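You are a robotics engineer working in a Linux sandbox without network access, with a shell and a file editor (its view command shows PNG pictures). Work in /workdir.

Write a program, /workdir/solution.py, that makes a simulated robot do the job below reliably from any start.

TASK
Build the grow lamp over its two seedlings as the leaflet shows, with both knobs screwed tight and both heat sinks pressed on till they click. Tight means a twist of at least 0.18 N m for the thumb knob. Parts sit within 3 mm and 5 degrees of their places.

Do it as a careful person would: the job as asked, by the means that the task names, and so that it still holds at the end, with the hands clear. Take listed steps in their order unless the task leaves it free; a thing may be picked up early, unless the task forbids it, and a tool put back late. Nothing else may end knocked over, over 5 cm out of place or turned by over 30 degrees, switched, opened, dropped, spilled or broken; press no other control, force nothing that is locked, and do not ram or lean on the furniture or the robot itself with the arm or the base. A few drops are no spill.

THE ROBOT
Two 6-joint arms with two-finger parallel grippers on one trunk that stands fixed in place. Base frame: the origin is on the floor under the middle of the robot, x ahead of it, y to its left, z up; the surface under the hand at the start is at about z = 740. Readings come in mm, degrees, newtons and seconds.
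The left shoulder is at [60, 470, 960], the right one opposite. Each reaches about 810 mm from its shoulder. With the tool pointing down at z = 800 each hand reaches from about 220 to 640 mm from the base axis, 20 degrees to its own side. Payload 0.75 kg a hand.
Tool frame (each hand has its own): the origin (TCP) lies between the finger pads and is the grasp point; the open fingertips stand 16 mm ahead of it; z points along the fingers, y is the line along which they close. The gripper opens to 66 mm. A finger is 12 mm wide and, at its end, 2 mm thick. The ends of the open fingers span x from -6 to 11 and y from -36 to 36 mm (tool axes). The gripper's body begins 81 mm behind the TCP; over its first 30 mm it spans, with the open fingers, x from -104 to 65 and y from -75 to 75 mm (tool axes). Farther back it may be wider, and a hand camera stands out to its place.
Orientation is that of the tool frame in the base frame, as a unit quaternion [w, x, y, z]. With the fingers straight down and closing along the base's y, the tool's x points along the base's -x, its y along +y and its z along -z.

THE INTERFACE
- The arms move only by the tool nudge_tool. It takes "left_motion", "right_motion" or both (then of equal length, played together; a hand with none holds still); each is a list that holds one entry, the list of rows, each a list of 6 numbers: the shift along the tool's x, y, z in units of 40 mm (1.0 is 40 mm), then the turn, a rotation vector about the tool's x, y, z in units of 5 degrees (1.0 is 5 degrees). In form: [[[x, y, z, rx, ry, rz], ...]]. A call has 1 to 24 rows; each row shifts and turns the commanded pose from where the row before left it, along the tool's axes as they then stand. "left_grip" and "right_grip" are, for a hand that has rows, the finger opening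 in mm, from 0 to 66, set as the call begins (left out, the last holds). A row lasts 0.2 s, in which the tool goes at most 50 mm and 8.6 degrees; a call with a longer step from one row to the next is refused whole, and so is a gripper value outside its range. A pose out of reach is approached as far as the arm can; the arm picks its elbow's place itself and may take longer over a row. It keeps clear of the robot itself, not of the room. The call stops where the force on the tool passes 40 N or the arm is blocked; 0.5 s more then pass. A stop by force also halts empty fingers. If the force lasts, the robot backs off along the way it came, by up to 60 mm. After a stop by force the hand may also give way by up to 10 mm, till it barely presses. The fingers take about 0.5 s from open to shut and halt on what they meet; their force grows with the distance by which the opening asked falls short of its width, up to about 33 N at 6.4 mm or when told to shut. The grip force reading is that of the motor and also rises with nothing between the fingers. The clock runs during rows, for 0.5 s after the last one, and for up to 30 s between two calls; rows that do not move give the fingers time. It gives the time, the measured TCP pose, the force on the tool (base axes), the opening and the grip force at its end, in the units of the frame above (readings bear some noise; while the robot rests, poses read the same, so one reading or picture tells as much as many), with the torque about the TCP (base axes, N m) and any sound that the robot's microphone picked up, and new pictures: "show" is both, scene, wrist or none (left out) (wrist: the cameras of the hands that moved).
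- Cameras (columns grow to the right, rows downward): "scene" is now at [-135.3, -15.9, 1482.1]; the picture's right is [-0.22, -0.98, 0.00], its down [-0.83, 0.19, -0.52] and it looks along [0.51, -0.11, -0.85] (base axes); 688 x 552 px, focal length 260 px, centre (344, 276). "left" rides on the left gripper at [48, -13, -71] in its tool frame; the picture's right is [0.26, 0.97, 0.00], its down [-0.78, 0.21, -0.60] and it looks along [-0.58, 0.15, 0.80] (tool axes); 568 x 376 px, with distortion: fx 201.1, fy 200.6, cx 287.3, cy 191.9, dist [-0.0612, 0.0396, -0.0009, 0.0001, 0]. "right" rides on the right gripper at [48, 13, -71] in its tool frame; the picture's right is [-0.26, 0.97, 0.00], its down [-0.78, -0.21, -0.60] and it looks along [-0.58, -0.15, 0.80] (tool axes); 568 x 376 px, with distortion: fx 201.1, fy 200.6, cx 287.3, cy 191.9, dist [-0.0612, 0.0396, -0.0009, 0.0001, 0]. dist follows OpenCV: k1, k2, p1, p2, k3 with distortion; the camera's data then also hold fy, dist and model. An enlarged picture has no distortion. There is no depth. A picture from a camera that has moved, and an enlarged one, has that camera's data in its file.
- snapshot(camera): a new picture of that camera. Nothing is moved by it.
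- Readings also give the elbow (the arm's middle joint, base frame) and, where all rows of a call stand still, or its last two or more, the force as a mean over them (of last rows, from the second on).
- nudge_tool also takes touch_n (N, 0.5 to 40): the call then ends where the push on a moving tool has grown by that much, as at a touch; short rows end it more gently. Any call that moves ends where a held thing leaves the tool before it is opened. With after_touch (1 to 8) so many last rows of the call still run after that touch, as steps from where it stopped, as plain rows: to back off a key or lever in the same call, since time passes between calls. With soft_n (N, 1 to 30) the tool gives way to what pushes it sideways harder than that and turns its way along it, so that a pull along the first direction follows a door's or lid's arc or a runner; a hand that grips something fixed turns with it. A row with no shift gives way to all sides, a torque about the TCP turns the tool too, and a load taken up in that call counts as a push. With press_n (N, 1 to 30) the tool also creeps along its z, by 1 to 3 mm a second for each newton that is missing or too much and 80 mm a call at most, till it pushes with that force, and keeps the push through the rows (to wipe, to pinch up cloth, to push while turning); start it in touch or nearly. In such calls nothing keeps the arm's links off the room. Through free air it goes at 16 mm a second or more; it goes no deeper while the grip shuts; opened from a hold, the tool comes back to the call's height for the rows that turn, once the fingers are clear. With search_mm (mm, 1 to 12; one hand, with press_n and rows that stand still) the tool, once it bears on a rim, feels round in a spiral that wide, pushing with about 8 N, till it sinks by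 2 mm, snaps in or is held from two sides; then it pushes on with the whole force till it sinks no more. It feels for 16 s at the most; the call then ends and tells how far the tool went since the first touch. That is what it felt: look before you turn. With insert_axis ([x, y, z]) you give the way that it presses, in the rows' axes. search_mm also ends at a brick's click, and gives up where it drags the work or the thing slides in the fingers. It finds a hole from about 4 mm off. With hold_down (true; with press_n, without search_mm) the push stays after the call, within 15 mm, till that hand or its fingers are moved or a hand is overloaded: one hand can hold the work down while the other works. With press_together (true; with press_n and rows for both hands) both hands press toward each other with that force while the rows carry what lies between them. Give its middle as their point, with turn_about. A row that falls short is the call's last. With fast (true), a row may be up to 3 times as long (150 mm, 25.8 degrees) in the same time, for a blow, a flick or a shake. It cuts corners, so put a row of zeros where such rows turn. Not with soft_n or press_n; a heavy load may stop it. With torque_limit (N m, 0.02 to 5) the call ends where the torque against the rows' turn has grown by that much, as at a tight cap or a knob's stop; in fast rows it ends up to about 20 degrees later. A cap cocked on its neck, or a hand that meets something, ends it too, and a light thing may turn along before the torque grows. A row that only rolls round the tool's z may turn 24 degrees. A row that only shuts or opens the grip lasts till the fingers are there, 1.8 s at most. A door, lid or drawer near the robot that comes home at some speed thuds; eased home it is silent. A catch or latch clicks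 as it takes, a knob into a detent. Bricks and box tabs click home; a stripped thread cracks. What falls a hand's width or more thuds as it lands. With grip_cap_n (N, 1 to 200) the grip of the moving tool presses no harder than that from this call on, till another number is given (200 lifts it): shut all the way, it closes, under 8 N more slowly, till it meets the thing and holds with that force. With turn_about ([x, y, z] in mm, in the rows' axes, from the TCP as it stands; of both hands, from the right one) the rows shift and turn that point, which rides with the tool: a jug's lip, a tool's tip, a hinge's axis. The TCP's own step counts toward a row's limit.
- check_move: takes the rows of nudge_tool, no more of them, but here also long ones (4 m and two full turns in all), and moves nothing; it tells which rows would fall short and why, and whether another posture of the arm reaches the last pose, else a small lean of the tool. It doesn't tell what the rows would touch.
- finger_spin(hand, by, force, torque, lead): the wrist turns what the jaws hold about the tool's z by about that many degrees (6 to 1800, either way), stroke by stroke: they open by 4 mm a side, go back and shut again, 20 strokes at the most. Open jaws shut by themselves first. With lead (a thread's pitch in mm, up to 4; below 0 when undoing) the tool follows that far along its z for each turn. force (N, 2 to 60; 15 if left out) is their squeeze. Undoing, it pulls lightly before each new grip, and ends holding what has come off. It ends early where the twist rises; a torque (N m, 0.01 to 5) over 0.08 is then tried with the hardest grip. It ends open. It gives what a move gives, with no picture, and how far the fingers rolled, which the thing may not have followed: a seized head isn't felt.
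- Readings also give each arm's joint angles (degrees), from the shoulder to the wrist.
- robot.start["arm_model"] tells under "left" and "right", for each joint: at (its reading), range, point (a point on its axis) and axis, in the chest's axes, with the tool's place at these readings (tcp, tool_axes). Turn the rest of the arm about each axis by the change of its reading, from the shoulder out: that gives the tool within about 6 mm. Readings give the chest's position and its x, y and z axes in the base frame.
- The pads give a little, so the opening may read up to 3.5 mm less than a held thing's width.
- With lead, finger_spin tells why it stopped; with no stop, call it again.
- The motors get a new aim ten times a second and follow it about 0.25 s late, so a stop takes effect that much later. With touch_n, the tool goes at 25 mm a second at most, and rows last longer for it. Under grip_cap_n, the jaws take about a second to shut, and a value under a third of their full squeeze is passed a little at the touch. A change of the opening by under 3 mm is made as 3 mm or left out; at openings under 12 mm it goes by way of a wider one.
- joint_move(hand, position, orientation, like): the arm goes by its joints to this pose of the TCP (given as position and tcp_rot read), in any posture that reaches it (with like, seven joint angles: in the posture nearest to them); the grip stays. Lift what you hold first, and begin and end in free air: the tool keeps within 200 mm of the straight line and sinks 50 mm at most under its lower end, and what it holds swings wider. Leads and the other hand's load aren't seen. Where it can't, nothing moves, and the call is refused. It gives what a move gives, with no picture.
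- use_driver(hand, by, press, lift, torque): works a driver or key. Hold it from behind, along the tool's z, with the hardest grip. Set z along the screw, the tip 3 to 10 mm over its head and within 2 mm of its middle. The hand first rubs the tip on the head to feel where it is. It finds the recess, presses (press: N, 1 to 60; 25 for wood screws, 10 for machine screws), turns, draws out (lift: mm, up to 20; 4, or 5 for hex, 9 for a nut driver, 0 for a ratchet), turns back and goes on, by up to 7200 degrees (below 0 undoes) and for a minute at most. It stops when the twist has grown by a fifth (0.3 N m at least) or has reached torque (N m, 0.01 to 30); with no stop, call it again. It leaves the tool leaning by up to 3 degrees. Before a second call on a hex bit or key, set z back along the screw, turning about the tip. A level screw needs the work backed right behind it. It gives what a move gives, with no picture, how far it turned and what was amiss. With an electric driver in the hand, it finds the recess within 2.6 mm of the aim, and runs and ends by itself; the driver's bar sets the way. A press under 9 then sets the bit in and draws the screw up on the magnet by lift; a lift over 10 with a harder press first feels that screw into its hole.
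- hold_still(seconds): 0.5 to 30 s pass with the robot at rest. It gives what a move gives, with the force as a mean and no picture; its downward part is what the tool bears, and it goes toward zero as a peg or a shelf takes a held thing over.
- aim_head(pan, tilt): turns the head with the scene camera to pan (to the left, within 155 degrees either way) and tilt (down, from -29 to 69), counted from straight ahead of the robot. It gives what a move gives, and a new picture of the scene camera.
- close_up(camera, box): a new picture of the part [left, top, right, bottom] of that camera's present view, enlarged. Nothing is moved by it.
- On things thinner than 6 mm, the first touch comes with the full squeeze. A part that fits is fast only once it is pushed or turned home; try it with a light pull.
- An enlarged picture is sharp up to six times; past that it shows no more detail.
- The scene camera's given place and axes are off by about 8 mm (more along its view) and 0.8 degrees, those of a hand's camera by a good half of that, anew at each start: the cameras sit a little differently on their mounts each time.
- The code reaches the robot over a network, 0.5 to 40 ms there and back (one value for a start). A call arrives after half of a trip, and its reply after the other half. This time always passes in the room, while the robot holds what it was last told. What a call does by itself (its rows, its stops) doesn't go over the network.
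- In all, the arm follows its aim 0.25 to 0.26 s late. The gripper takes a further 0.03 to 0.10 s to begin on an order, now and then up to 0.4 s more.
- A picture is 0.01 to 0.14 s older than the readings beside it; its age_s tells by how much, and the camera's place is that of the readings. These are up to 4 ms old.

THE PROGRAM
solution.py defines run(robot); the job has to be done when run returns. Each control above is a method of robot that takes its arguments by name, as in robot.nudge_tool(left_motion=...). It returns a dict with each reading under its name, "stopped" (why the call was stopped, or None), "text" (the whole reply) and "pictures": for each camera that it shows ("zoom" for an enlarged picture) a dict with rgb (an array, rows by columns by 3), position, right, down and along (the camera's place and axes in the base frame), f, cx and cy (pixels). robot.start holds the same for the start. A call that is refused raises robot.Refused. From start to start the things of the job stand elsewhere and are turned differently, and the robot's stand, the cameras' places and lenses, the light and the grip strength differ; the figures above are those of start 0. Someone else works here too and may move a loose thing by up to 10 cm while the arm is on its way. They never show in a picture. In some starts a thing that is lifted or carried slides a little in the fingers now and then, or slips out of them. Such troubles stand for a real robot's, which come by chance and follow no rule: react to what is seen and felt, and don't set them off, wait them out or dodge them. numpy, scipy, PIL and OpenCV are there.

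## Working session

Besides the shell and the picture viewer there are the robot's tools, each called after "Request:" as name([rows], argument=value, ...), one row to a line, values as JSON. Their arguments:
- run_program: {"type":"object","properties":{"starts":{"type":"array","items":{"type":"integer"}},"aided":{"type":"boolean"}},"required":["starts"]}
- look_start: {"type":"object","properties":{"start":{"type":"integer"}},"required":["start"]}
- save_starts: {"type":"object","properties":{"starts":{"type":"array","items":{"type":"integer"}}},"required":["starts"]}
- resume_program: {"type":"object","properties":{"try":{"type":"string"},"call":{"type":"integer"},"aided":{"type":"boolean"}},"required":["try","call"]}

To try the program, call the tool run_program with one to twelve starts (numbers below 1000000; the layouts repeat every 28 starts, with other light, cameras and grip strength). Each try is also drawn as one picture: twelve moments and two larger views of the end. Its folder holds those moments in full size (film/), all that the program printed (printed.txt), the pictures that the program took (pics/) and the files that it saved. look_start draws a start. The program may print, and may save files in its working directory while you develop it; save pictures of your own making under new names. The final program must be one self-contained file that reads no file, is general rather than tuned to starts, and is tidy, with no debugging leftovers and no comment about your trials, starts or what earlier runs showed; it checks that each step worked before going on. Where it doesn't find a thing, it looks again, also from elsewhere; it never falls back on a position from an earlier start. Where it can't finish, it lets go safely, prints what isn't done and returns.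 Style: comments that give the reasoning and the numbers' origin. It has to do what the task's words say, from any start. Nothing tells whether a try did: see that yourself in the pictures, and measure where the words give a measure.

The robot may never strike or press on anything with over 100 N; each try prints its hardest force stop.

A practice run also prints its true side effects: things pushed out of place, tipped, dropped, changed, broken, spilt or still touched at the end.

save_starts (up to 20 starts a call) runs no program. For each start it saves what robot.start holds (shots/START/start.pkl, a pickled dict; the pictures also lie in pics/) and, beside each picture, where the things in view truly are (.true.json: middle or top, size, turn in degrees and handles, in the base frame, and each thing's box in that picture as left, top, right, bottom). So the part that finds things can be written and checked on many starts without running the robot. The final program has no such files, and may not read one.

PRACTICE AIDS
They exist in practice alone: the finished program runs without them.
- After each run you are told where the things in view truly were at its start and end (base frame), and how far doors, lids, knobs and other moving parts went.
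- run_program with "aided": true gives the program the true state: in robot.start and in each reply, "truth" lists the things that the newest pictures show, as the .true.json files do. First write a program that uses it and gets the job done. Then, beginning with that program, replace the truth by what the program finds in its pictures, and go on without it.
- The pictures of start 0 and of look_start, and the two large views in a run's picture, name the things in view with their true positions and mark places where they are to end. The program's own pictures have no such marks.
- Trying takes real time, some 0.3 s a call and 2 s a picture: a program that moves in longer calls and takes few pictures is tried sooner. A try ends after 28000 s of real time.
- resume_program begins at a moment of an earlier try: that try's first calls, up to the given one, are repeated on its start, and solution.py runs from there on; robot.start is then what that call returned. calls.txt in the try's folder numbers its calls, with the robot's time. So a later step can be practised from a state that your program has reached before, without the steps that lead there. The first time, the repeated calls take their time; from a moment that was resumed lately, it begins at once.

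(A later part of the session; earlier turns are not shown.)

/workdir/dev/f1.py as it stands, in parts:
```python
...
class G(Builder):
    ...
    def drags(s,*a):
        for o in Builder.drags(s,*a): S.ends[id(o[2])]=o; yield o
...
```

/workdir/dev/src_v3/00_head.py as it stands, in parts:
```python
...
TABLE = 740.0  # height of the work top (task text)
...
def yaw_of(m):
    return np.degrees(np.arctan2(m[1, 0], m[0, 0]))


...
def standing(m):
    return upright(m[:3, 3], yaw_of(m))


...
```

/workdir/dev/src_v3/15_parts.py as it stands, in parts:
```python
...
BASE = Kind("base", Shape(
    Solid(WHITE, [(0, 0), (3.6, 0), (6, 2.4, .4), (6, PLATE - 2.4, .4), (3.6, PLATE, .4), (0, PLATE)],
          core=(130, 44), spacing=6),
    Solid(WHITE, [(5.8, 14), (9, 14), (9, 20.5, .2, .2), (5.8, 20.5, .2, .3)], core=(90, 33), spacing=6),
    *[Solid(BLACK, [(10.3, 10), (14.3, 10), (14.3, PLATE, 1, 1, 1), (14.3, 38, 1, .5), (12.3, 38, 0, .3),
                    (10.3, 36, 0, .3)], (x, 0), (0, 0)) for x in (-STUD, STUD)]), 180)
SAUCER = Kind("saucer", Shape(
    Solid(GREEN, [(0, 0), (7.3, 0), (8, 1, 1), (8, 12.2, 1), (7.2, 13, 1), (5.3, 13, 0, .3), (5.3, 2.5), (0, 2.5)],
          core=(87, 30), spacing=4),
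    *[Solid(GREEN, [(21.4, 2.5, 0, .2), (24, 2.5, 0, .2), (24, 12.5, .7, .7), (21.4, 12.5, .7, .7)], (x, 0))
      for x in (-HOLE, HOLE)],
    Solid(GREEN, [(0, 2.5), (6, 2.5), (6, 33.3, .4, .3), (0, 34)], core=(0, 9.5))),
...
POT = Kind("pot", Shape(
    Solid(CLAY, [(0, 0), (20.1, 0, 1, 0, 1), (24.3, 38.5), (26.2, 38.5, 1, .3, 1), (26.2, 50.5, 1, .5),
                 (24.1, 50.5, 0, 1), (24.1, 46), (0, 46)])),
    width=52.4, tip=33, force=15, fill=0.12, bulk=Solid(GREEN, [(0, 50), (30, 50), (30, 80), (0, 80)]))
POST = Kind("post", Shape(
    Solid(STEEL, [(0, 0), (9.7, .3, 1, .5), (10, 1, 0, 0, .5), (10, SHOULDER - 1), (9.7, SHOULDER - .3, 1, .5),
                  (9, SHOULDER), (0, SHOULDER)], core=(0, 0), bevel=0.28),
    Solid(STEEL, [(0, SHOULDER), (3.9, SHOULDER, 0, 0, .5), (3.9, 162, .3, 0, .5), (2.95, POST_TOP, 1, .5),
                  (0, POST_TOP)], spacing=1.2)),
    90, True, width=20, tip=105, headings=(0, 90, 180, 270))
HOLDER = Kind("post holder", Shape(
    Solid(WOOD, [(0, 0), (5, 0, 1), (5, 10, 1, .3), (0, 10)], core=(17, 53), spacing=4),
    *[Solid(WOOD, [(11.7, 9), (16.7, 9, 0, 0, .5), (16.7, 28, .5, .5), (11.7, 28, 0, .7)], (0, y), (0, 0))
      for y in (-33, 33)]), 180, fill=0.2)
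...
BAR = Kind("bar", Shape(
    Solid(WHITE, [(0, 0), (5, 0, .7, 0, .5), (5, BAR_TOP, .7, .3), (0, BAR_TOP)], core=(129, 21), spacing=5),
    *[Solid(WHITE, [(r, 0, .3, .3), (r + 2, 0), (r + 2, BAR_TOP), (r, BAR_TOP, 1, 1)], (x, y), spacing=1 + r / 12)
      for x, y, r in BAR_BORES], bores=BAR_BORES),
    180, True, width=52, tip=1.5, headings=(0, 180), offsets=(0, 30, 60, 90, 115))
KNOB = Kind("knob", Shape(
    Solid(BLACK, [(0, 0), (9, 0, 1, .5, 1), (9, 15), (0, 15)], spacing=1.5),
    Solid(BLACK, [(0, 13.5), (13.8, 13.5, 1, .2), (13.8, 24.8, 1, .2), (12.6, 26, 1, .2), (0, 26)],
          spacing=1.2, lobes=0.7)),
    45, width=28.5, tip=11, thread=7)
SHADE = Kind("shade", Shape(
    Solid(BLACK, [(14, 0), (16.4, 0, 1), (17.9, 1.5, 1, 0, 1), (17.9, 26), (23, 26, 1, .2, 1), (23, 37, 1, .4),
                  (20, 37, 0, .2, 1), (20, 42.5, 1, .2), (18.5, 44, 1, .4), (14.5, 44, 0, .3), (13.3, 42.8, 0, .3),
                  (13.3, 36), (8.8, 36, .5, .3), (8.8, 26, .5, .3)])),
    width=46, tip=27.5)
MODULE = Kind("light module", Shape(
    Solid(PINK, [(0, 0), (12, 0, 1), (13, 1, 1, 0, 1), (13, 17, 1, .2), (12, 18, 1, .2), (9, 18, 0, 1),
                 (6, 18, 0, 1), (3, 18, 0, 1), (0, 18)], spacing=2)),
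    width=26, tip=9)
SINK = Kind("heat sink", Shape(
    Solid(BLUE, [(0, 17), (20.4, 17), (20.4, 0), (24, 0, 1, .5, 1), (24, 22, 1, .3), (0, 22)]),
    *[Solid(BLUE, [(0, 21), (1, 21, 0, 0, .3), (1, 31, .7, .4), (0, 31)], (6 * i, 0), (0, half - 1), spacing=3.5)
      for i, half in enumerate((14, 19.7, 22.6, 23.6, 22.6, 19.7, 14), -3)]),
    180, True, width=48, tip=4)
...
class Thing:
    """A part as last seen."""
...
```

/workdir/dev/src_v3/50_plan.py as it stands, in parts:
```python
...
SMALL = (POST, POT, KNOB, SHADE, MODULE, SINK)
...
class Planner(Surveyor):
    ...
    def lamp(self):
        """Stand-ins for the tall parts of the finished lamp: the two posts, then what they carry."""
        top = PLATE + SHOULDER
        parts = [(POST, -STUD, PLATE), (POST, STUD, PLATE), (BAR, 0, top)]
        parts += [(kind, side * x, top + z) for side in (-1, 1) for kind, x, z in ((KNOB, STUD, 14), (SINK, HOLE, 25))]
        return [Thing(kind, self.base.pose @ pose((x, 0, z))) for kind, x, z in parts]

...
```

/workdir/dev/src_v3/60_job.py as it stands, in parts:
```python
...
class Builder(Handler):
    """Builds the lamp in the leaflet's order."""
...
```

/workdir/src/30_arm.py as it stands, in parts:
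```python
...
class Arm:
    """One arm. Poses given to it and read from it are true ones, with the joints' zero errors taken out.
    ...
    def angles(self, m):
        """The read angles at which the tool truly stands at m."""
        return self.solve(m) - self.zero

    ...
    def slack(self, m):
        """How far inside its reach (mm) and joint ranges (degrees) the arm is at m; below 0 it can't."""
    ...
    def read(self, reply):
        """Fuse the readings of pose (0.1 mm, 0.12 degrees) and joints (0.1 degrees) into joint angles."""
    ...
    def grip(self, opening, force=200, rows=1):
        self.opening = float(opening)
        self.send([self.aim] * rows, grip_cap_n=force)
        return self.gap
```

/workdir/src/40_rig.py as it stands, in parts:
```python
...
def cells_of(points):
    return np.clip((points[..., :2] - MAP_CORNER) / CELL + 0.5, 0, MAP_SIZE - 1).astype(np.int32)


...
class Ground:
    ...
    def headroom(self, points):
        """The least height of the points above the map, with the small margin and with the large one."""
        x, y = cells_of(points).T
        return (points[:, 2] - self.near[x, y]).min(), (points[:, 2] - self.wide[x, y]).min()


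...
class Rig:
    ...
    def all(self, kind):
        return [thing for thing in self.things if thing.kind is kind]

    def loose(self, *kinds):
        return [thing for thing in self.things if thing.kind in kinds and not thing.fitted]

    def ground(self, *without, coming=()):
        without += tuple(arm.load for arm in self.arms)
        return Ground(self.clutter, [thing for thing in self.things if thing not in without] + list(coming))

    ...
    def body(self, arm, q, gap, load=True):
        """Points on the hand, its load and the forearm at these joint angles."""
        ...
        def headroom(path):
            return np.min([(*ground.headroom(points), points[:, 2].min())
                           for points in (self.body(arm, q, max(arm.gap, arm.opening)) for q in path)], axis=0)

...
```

```bash
cd /workdir && for r in runs/02[34]_start*; do echo -n "$r: "; grep -E "piece|screw" $r/out.txt | awk '/screw/{printf " | %s%s",$4,$NF; f=0; next} {if($8>0.2 && !f){f=1; printf " first %s",$6}; l=$6} END{printf " last %s",l}'; echo; done; cat > dev/ld.py <<'E'
import sys,pickle,glob,zlib,json,time
ROOT='/workdir/'
exec(''.join(open(f).read() for f in sorted(glob.glob(ROOT+'src/*.py'))))
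np.set_printoptions(precision=1,suppress=True,linewidth=200)
KINDS={k.name:k for k in (BASE,SAUCER,BAR,POST,POT,SHADE,MODULE,KNOB,SINK,HOLDER)}
def load(path):
    s=pickle.loads(zlib.decompress(open(ROOT+'runs/'+path,'rb').read()))
    g=Builder.__new__(Builder); g.robot=None; g.__dict__.update(s['rig']); g.things=[]; g.arms=[]
    for d in s['things']:
        t=Thing.__new__(Thing); t.__dict__.update(d); t.kind=KINDS[d['kind']]; g.things.append(t)
    for d in s['arms']:
        a=Arm.__new__(Arm); a.__dict__.update(d); a.rig=g; a.load=None; g.arms.append(a)
    g.base=g.all(BASE)[0]; return g
def mapimg(g,name='a',pts=None):
    t=g.ground().tops; im=np.dstack([g.clutter-TABLE,t-TABLE,60*g.table]).clip(0,255).astype(np.uint8)*1
    im=cv2.convertScaleAbs(im,alpha=1.6)
    if pts is not None: im[tuple(cells_of(pts).T)]=(0,255,255)
    cv2.imwrite(ROOT+'pics/%s.png'%name,cv2.resize(im[::-1,::-1][40:,80:-80],None,fx=2,fy=2,interpolation=cv2.INTER_NEAREST))
E
cat > /tmp/t.py <<'E'
exec(open('/workdir/dev/ld.py').read())
g=load('024_start9/cp_3.bin'); bar=g.all(BAR)[0]; L=g.arms[1]; print(bar.at,yaw_of(bar.pose),L.zero)
posts=g.loose(POST); gr=g.ground(bar,*posts,coming=g.lamp()[:2])
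for off in (60,90,115):
  for h in (0,180):
    for lean in (15,25,35,45):
        tool=standing(bar.pose)@BAR.grip(h,lean,off); q=L.angles(tool)
        if L.slack(tool)>-9: print(h,off,lean,'slack %.1f'%L.slack(tool),q,'room',np.array(gr.headroom(g.body(L,q,66))))
print(len(list(g.drags(bar,g.ground(bar,*g.loose(*SMALL))))))
mapimg(g)
E
python3 /tmp/t.py
```

```text
runs/023_start0:  | L(60,0,0) first 2182 | R(150,0,0) first 2182 last 2221
runs/023_start2:  | L(240,0,0) first 2182 | R(150,35,0) first 2172 last 2180
runs/023_start3:  | L(345,0,0) first 2182 | R(0,10,0) first 2205 last 2380
runs/023_start5:  | L(270,5,0) first 2182 | R(60,0,0) first 2182 last 2194
runs/024_start0:  last 
runs/024_start1:  | L(345,0,0) first 2239 | R(30,10,0) first 2182 last 2190
runs/024_start4:  | L(345,0,0) first 2182 | R(75,45,0) first 1740 last 1740
runs/024_start5:  | L(270,5,0) first 2182 | R(60,0,0) first 2205 last 2217
runs/024_start6:  | L(345,0,0) first 2182 | L(345,30,0) first 2160 last 2206
runs/024_start7:  | L(60,0,0) first 2182 | R(150,0,0) first 2213 last 2217
runs/024_start8:  | L(345,0,0) first 2182 | R(150,5,0) first 2205 last 2245
runs/024_start9:  last 
[634.9 130.  740. ] 91.79587421727362 [ 0.4  0.3 -0.5 -1.1 -1.7 -2.6]
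180 60 25 slack -5.9 [ 18.2  73.9  24.9  25.5  75.4 -72.3] room [-149.6 -166.2]
180 60 35 slack -2.2 [ 15.3  70.2  35.8  37.6  68.8 -82.3] room [-162.  -175.1]
180 60 45 slack -2.2 [ 12.7  70.2  40.6  49.9  66.9 -92.3] room [-176.1 -185.3]
180 90 15 slack -5.8 [ 18.5  73.8  22.7  15.4  80.3 -68.8] room [-139.3 -166.4]
180 90 25 slack -0.3 [ 15.4  68.3  36.2  26.6  71.3 -77.4] room [-149.6 -172.8]
180 90 35 slack 1.0 [ 12.5  67.   42.5  38.5  67.6 -86.9] room [-155.1 -180.6]
180 90 45 slack 0.2 [  9.8  67.8  45.5  50.5  67.3 -96.4] room [-167.6 -189.5]
180 115 15 slack -0.3 [ 16.3  68.3  33.8  15.9  75.4 -72.5] room [-136.2 -173.9]
180 115 25 slack 2.5 [ 13.1  65.5  41.9  27.2  69.7 -80.9] room [-139.5 -172.8]
180 115 35 slack 2.9 [ 10.1  65.1  46.4  39.1  67.4 -90.2] room [-141.3 -175.1]
180 115 45 slack 1.5 [  7.4  66.5  48.4  50.7  68.  -99.2] room [-142.1 -157.5]
11
```

View /workdir/pics/a.png

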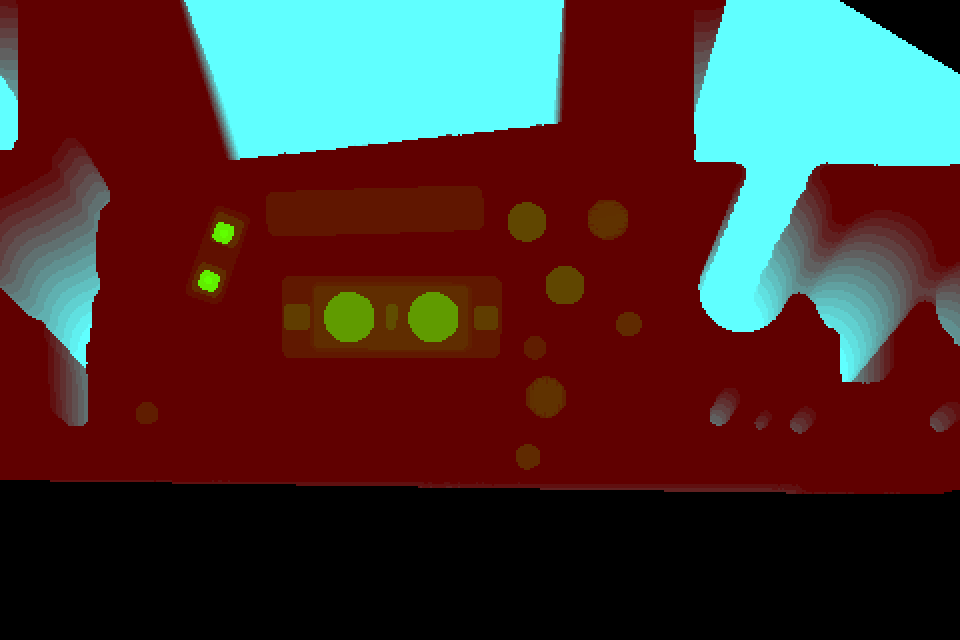

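```bash
cd /workdir; wc -l src/*.py; cat build.sh; ls dev
```

```text
   93 src/00_head.py
  145 src/10_shapes.py
  138 src/15_parts.py
  172 src/20_vision.py
  193 src/30_arm.py
  219 src/40_rig.py
  191 src/45_survey.py
  205 src/50_plan.py
  211 src/55_handling.py
  233 src/60_job.py
 1800 total
#!/bin/bash
# build.sh [final] | [-s checkpoint.bin] [-n stop_after] [-q] [extra.py]
cd /workdir
if [ "$1" = final ]; then cat src/*.py > solution.py; exit; fi
S=""; N=99; V=True; X=""
while [ $# -gt 0 ]; do case $1 in -s) S=$(base64 -w0 $2); python3 -c "import pickle,zlib;print('resume at call',pickle.loads(zlib.decompress(open('$2','rb').read()))['n'])"; shift;; -n) N=$2; shift;; -q) V=False;; *) X=$1;; esac; shift; done
{ cat src/*.py; echo; echo "STATE='$S'; STOP_AFTER=$N; VERBOSE=$V; TRACED='mount pick put let_go calibrate screw press drag make_room set_aside open_up recover survey find_lamp move_lamp forget'.split()"; cat dev/wrap.py $X; } > solution.py
python3 -c "exec(open('solution.py').read())"
an3.py
an5.py
an6.py
an7.py
base.py
d1.py
d2.py
d3.py
d4.py
d5.py
d6.py
data.py
e1.py
e2.py
e3.py
e4.py
e5.py
e6.py
f1.py
geo1.py
geo2.py
id2.py
id3.py
joints.py
k1.py
kf.py
kin0.py
lag.py
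ld.py
lg.py
lib0.py
poses1.pkl
rect.py
s1.py
sheet.py
show.py
sid.py
sid2.py
sm.sh
src_v1
src_v2
src_v3
st1.py
stub.py
sv.py
t1.py
t2.py
t3.py
t4.py
vis0.py
wrap.py
x_id.py
x_knob.py
x_probe.py
```

```bash
cd /workdir; cat src/00_head.py src/10_shapes.py src/15_parts.py
```

```text
import copy
import itertools
import re

import cv2
import numpy as np
from scipy import ndimage
from scipy.optimize import least_squares
from scipy.spatial.transform import Rotation

inv = np.linalg.inv
norm = np.linalg.norm
TABLE = 740.0  # height of the work top (task text)
UP = np.array([0.0, 0.0, 1.0])


class Trouble(Exception):
    """A step did not work out."""


# ---------------------------------------------------------------- poses (mm, degrees)

def turn(vector):
    return cv2.Rodrigues(np.radians(np.asarray(vector, float)))[0]


def turn_of(rot):
    return np.degrees(Rotation.from_matrix(rot).as_rotvec())


def pose(at=(0, 0, 0), by=(0, 0, 0)):
    """4x4 pose from a position and a rotation (vector or matrix)."""
    m = np.eye(4)
    m[:3, :3] = by if np.ndim(by) == 2 else turn(by)
    m[:3, 3] = at
    return m


def apply(m, points):
    return np.asarray(points) @ m[:3, :3].T + m[:3, 3]


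def shifted(m, by):
    return pose(by) @ m


def raised(m, height):
    return shifted(m, height * UP)


def yaw_of(m):
    return np.degrees(np.arctan2(m[1, 0], m[0, 0]))


def tilt_of(m):
    return np.degrees(np.arccos(np.clip(m[2, 2], -1, 1)))


def upright(at, yaw=0.0):
    return pose(at, (0, 0, yaw))


def standing(m):
    return upright(m[:3, 3], yaw_of(m))


def swivel(point, angle):
    """A turn about the upright line through a point."""
    return upright(point, angle) @ pose(-np.asarray(point))


def wrap(angle, period=360.0):
    return (angle + period / 2) % period - period / 2


def between(a, b, part):
    """The pose that part of the straight way from a to b."""
    return pose(a[:3, 3] + part * (b[:3, 3] - a[:3, 3]),
                turn(part * turn_of(b[:3, :3] @ a[:3, :3].T)) @ a[:3, :3])


def span_of(a, b):
    """The length of that way; a degree of turn counts as 5 mm."""
    return max(norm(b[:3, 3] - a[:3, 3]), 5 * norm(turn_of(a[:3, :3].T @ b[:3, :3])))


def tool_pose(at, heading=0.0, lean=0.0):
    """Fingers down, then leant towards heading; they close level, across the heading.

    The hand camera looks along the heading. With a positive lean it hangs under the fingers.
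    """
    return pose(at, turn((0, 0, heading)) @ turn((0, 180 - lean, 0)))


# ---------------------------------------------------------------- shapes

# In Lab: the direction in which each colour differs from the table and the other parts.
BLACK, WHITE, GREEN, BLUE = (-1, 0, 0), (0.6, 0, -0.8), (-0.3, -0.95, 0), (-0.5, 0, -0.87)
PINK, CLAY, WOOD, STEEL = (0, 0.87, -0.5), (-0.45, 0.85, 0.25), (-0.7, 0.3, 0.65), (0, 0, 0)


class Edges:
    """Edge samples: place, direction, outward direction, expected colour step, weight."""

    def __init__(self, table):
        self.table = table
        self.at, self.along, self.out, self.hue = (table[:, i:i + 3] for i in (0, 3, 6, 9))
        self.weight = table[:, 12]

    def only(self, keep):
        return Edges(self.table[keep])


class Solid:
    """A profile swept round an upright axis, or round a rectangle of half sizes core.

    The profile runs counter-clockwise in (radius, height). Each point carries the weight of its ring of
    edges where that is an outline and where it is a crease, and that of the side edges up to the next point.
    lobes is the height of eight waves round it; bevel is how much its rounded corners lack.
    """

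    def __init__(self, hue, profile, at=(0, 0), core=None, spacing=2.5, lobes=0.0, bevel=0.0):
        self.hue, self.at, self.core = hue, np.array([*at, 0.0]), core
        self.spacing, self.lobes, self.bevel = spacing, lobes, bevel
        self.profile = np.array([[*point, 0, 0, 0][:5] for point in profile], float)
        self.corner = self.profile[:, :2].min(0) - 0.2
        cells = np.round((self.profile[:, :2] - self.corner) * 10).astype(np.int32)
        filled = cv2.fillPoly(np.zeros(cells.max(0)[::-1] + 3, np.uint8), [cells], 1)
        self.filled = cv2.erode(filled, np.ones((3, 3), np.uint8)) > 0
        self.hull = np.vstack([self.ring(r, z)[0] + self.at for r, z in self.profile[:, :2] if r > 0])

    def radius(self, points):
        x, y = points[..., 0] - self.at[0], points[..., 1] - self.at[1]
        if self.core is None:
            return np.hypot(x, y) - (self.lobes and self.lobes * np.cos(8 * np.arctan2(y, x)))
        return np.maximum(np.maximum(np.abs(x) - self.core[0], np.abs(y) - self.core[1]), 0)

    def contains(self, points):
        rows, columns = self.filled.shape
        r = np.clip((np.maximum(self.radius(points), 0.2) - self.corner[0]) * 10 + 0.5, 0, columns - 1)
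        z = np.clip((points[..., 2] - self.corner[1]) * 10 + 0.5, 0, rows - 1)
        return self.filled[z.astype(int), r.astype(int)]

    def ring(self, r, z):
        """Points round the solid and the level outward direction at each."""
        if self.core is None:
            angle = np.linspace(0, 2 * np.pi, max(12, int(2 * np.pi * r / self.spacing)), endpoint=False)
            out = np.column_stack([np.cos(angle), np.sin(angle), 0 * angle])
            points = (r + self.lobes * np.cos(8 * angle))[:, None] * out + z * UP
            out = np.cross(np.roll(points, -1, 0) - np.roll(points, 1, 0), UP) if self.lobes else out
            return points, out / norm(out, axis=1)[:, None]
        points, outs = [], []
        for axis, sign in itertools.product((0, 1), (-1, 1)):
            half = self.core[1 - axis] + r
            count = max(3, int(2 * half / self.spacing))
            out = np.tile(sign * np.eye(3)[axis], (count, 1))
            points.append((self.core[axis] + r) * out + z * UP
                          + np.outer(np.linspace(-half, half, count + 2)[1:-1], np.eye(3)[1 - axis]))
            outs.append(out)
        return np.vstack(points), np.vstack(outs)

    def edges(self, eye):
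        """Rows of edge samples that face the eye; an edge is an outline where only one of its faces does."""
        eye, rows = eye - self.at, [np.zeros((0, 13))]

        def add(points, along, first, second, outline, crease):
            facing = sum(((eye - points) * face).sum(1) > 0 for face in (first, second))
            weight = np.choose(facing, [0, outline, crease])
            rows.append(np.column_stack([points + self.at, along + 0 * points, first + second + 0 * points,
                                         np.outer(facing == 1, self.hue), weight])[weight > 0])

        run = np.roll(self.profile[:, :2], -1, 0) - self.profile[:, :2]
        normals = run[:, ::-1] * (1, -1) / norm(run, axis=1)[:, None]
        for i, (r, z, outline, crease, side) in enumerate(self.profile):
            (nr, nz), (dr, dz) = normals[i], run[i]
            if outline or crease:
                points, out = self.ring(r, z)
                add(points, np.cross(UP, out), normals[i - 1, 0] * out + normals[i - 1, 1] * UP, nr * out + nz * UP,
                    outline, crease)
            if not side:
                continue
            part = np.linspace(0, 1, max(2, int(norm(run[i]) / self.spacing)) + 2)[1:-1, None]
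            if self.core is not None:
                for sx, sy in itertools.product((-1, 1), (-1, 1)):
                    out = np.array([sx, sy, 0])
                    points = out * (*self.core, 0) + (r + part * dr - self.bevel) * out + (z + part * dz) * UP
                    add(points, dr * out + dz * UP, np.array([sx * nr, 0, nz]), np.array([0, sy * nr, nz]), side,
                        0.3 * side)
                continue
            grazing = (r - nz * (eye[2] - z) / nr) / np.hypot(*eye[:2])
            for sign in (-1, 1) if abs(grazing) < 0.9 else ():
                angle = np.arctan2(eye[1], eye[0]) + sign * np.arccos(grazing)
                out = np.array([np.cos(angle), np.sin(angle), 0])
                row = np.r_[dr * out + dz * UP, nr * out + nz * UP, self.hue, side]
                rows.append(np.column_stack([self.at + (r + part * dr) * out + (z + part * dz) * UP,
                                             np.tile(row, (len(part), 1))]))
        return np.vstack(rows)


class Shape:
    """Solids with upright bores (x, y, radius) through them. The origin is the middle of the foot."""

    def __init__(self, *solids, bores=()):
        self.solids, self.bores = solids, bores
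        self.hull = np.vstack([solid.hull for solid in solids])
        self.low, self.high = self.hull.min(0) - 0.5, self.hull.max(0) + 0.5

    def contains(self, points, hue=None):
        inside = np.zeros(points.shape[:-1], bool)
        for solid in self.solids:
            if hue is None or solid.hue == hue:
                inside |= solid.contains(points)
        for x, y, r in self.bores:
            inside &= np.hypot(points[..., 0] - x, points[..., 1] - y) > r + 0.1
        return inside

    def hides(self, points, eye, hue=None, sign=1):
        """Whether the shape lies on the way from each point to the eye (sign -1: behind the point)."""
        ray = sign * (eye - points) / norm(eye - points, axis=1)[:, None] + 1e-9
        ends = np.sort([(self.low - points) / ray, (self.high - points) / ray], axis=0)
        enter, leave = np.maximum(ends[0].max(1), 0.8), ends[1].min(1)
        hit = enter < leave
        depth = enter[hit, None] + np.outer((leave - enter)[hit], np.linspace(0, 1, 40) ** 1.5)
        hit[hit] = self.contains(points[hit, None] + depth[..., None] * ray[hit, None], hue).any(1)
        return hit

    def edges(self, eye):
        tables = []
        for solid in self.solids:
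            edges = Edges(solid.edges(eye))
            # An outline that lies over more of the same colour is only a crease.
            own = edges.hue.any(1) & self.hides(edges.at + 0.5 * edges.out, eye, solid.hue, -1)
            edges.hue[own] = 0
            edges.weight[own] *= 0.4
            tables.append(edges.table)
        edges = Edges(np.vstack(tables))
        return edges.only(~self.hides(edges.at + 0.1 * edges.out, eye))



# ---------------------------------------------------------------- the parts (sizes measured in close-ups)

HOLE, STUD = 52.0, 118.0  # from the lamp's middle to its big holes and to its posts
PLATE, SHOULDER, POST_TOP, BAR_TOP = 14.5, 140.0, 164.0, 14.0


class Kind:
    """A sort of part: its shape, and how it is gripped.

    symmetry is the turn that leaves it looking the same (0: round); keyed says that its turn counts at its
    place. tip is the lowest height on it that the fingertips may go to; headings and offsets list the grips.
    fill is how much of its picture must have its colour; thread how far it has to be screwed down.
    """

    def __init__(self, name, shape, symmetry=0, keyed=False, width=0.0, tip=0.0, headings=range(0, 360, 15),
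                 offsets=(0,), force=200, bulk=None, fill=0.5, thread=0.0):
        self.name, self.shape, self.symmetry, self.keyed = name, shape, symmetry, keyed
        self.width, self.tip, self.headings, self.offsets, self.force = width, tip, headings, offsets, force
        self.bulk = [solid.hull for solid in shape.solids + ((bulk,) if bulk else ())]
        self.height = max(hull[:, 2].max() for hull in self.bulk)
        self.radius, self.fill, self.thread = norm(shape.hull[:, :2], axis=1).max(), fill, thread
        self.opening = min(66.0, width + 20)
        self.hover = self.height - tip + 12  # how far above the grip the open fingers are clear of it
        self.per_mm = np.degrees(1 / max(shape.high[0], 25))  # the turn that moves its ends by 1 mm
        self.surround = 35 if name == "bar" else shape.high[0] * 1.25 + 15  # how much round its place is looked at

    def grip(self, heading, lean, offset=0.0):
        """The tool's pose in the part's frame. The pads bear 9 mm ahead of the TCP and end 16 mm ahead of it."""
        c, s = np.cos(np.radians(lean)), np.sin(np.radians(lean))
        return upright((0, 0, 0), heading) @ tool_pose((-offset - 9 * s, 0, self.tip + 16 * c + 6 * s), 0, lean)


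BASE = Kind("base", Shape(
    Solid(WHITE, [(0, 0), (3.6, 0), (6, 2.4, .4), (6, PLATE - 2.4, .4), (3.6, PLATE, .4), (0, PLATE)],
          core=(130, 44), spacing=6),
    Solid(WHITE, [(5.8, 14), (9, 14), (9, 20.5, .2, .2), (5.8, 20.5, .2, .3)], core=(90, 33), spacing=6),
    *[Solid(BLACK, [(10.3, 10), (14.3, 10), (14.3, PLATE, 1, 1, 1), (14.3, 38, 1, .5), (12.3, 38, 0, .3),
                    (10.3, 36, 0, .3)], (x, 0), (0, 0)) for x in (-STUD, STUD)]), 180)

SAUCER = Kind("saucer", Shape(
    Solid(GREEN, [(0, 0), (7.3, 0), (8, 1, 1), (8, 12.2, 1), (7.2, 13, 1), (5.3, 13, 0, .3), (5.3, 2.5), (0, 2.5)],
          core=(87, 30), spacing=4),
    *[Solid(GREEN, [(21.4, 2.5, 0, .2), (24, 2.5, 0, .2), (24, 12.5, .7, .7), (21.4, 12.5, .7, .7)], (x, 0))
      for x in (-HOLE, HOLE)],
    Solid(GREEN, [(0, 2.5), (6, 2.5), (6, 33.3, .4, .3), (0, 34)], core=(0, 9.5))),
    180, True, width=12, tip=14, headings=(90, 270))

# Only the pot is fitted in pictures, but its leaves take room. It is thin plastic, so the grip is capped.
POT = Kind("pot", Shape(
    Solid(CLAY, [(0, 0), (20.1, 0, 1, 0, 1), (24.3, 38.5), (26.2, 38.5, 1, .3, 1), (26.2, 50.5, 1, .5),
                 (24.1, 50.5, 0, 1), (24.1, 46), (0, 46)])),
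    width=52.4, tip=33, force=15, fill=0.12, bulk=Solid(GREEN, [(0, 50), (30, 50), (30, 80), (0, 80)]))

POST = Kind("post", Shape(
    Solid(STEEL, [(0, 0), (9.7, .3, 1, .5), (10, 1, 0, 0, .5), (10, SHOULDER - 1), (9.7, SHOULDER - .3, 1, .5),
                  (9, SHOULDER), (0, SHOULDER)], core=(0, 0), bevel=0.28),
    Solid(STEEL, [(0, SHOULDER), (3.9, SHOULDER, 0, 0, .5), (3.9, 162, .3, 0, .5), (2.95, POST_TOP, 1, .5),
                  (0, POST_TOP)], spacing=1.2)),
    90, True, width=20, tip=105, headings=(0, 90, 180, 270))

HOLDER = Kind("post holder", Shape(
    Solid(WOOD, [(0, 0), (5, 0, 1), (5, 10, 1, .3), (0, 10)], core=(17, 53), spacing=4),
    *[Solid(WOOD, [(11.7, 9), (16.7, 9, 0, 0, .5), (16.7, 28, .5, .5), (11.7, 28, 0, .7)], (0, y), (0, 0))
      for y in (-33, 33)]), 180, fill=0.2)

BAR_BORES = [(sign * x, 0, r) for sign in (-1, 1) for x, r in ((HOLE, 18.2), (STUD, 4.2))]
BAR = Kind("bar", Shape(
    Solid(WHITE, [(0, 0), (5, 0, .7, 0, .5), (5, BAR_TOP, .7, .3), (0, BAR_TOP)], core=(129, 21), spacing=5),
    *[Solid(WHITE, [(r, 0, .3, .3), (r + 2, 0), (r + 2, BAR_TOP), (r, BAR_TOP, 1, 1)], (x, y), spacing=1 + r / 12)
      for x, y, r in BAR_BORES], bores=BAR_BORES),
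    180, True, width=52, tip=1.5, headings=(0, 180), offsets=(0, 30, 60, 90, 115))

KNOB = Kind("knob", Shape(
    Solid(BLACK, [(0, 0), (9, 0, 1, .5, 1), (9, 15), (0, 15)], spacing=1.5),
    Solid(BLACK, [(0, 13.5), (13.8, 13.5, 1, .2), (13.8, 24.8, 1, .2), (12.6, 26, 1, .2), (0, 26)],
          spacing=1.2, lobes=0.7)),
    45, width=28.5, tip=11, thread=7)

SHADE = Kind("shade", Shape(
    Solid(BLACK, [(14, 0), (16.4, 0, 1), (17.9, 1.5, 1, 0, 1), (17.9, 26), (23, 26, 1, .2, 1), (23, 37, 1, .4),
                  (20, 37, 0, .2, 1), (20, 42.5, 1, .2), (18.5, 44, 1, .4), (14.5, 44, 0, .3), (13.3, 42.8, 0, .3),
                  (13.3, 36), (8.8, 36, .5, .3), (8.8, 26, .5, .3)])),
    width=46, tip=27.5)

MODULE = Kind("light module", Shape(
    Solid(PINK, [(0, 0), (12, 0, 1), (13, 1, 1, 0, 1), (13, 17, 1, .2), (12, 18, 1, .2), (9, 18, 0, 1),
                 (6, 18, 0, 1), (3, 18, 0, 1), (0, 18)], spacing=2)),
    width=26, tip=9)

SINK = Kind("heat sink", Shape(
    Solid(BLUE, [(0, 17), (20.4, 17), (20.4, 0), (24, 0, 1, .5, 1), (24, 22, 1, .3), (0, 22)]),
    *[Solid(BLUE, [(0, 21), (1, 21, 0, 0, .3), (1, 31, .7, .4), (0, 31)], (6 * i, 0), (0, half - 1), spacing=3.5)
      for i, half in enumerate((14, 19.7, 22.6, 23.6, 22.6, 19.7, 14), -3)]),
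    180, True, width=48, tip=4)

# The shut fingertips press on top of the fins, across them so that they can't wedge between two.
FINS = Kind("heat sink", SINK.shape, width=-20, tip=31, headings=[h % 360 for h in range(-45, 226, 15) if not 45 < h < 135])

# Sections of one finger: z, x from and to, y from and to (outwards from its pad); tool axes.
FINGER = [(17, -6.5, 7.5, 0, 3), (-25, -17, 19, 1.5, 20), (-50, -24, 26, 3, 29), (-64, -28, 30, 4, 31)]


def finger_sections(gap, side):
    return np.array([[(x, side * (gap / 2 + y), z) for x in (x0, x1) for y in (y0, y1)]
                     for z, x0, x1, y0, y1 in FINGER], float)


def grid(*spans, pitch=14.0):
    """Points that fill a box."""
    return np.array(list(itertools.product(*[np.linspace(a, b, int(np.ceil((b - a) / pitch)) + 1) for a, b in spans])))


# The gripper behind its fingers, with some room to spare: finger rail, camera bracket, camera, motor.
BODY = np.vstack([grid((-36, 36), (-80, 80), (-74, -74)), grid((-24, 24), (-80, 80), (-112, -112)),
                  grid((-109, -36), (-48, 48), (-76, -76)), grid((-109, -109), (-48, 48), (-140, -90)),
                  grid((40, 70), (-36, 36), (-60, -60)), grid((72, 72), (-36, 36), (-115, -74)),
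                  grid((45, 45), (-42, 42), (-225, -120))])


def gripper_points(gap):
    corners = np.array([finger_sections(gap, side) for side in (-1, 1)])
    fingers = np.linspace(corners[:, :-1], corners[:, 1:], 4).reshape(-1, 3)
    return np.vstack([fingers - (0, 0, 1), BODY])


class Thing:
    """A part as last seen."""

    def __init__(self, kind, m):
        self.kind, self.pose = kind, m
        self.measured = self.fitted = False  # seen by a hand's camera; built in
        self.seen_from = 1000.0  # the camera's distance when it was last measured as a place for another part

    @property
    def at(self):
        return self.pose[:3, 3]
```

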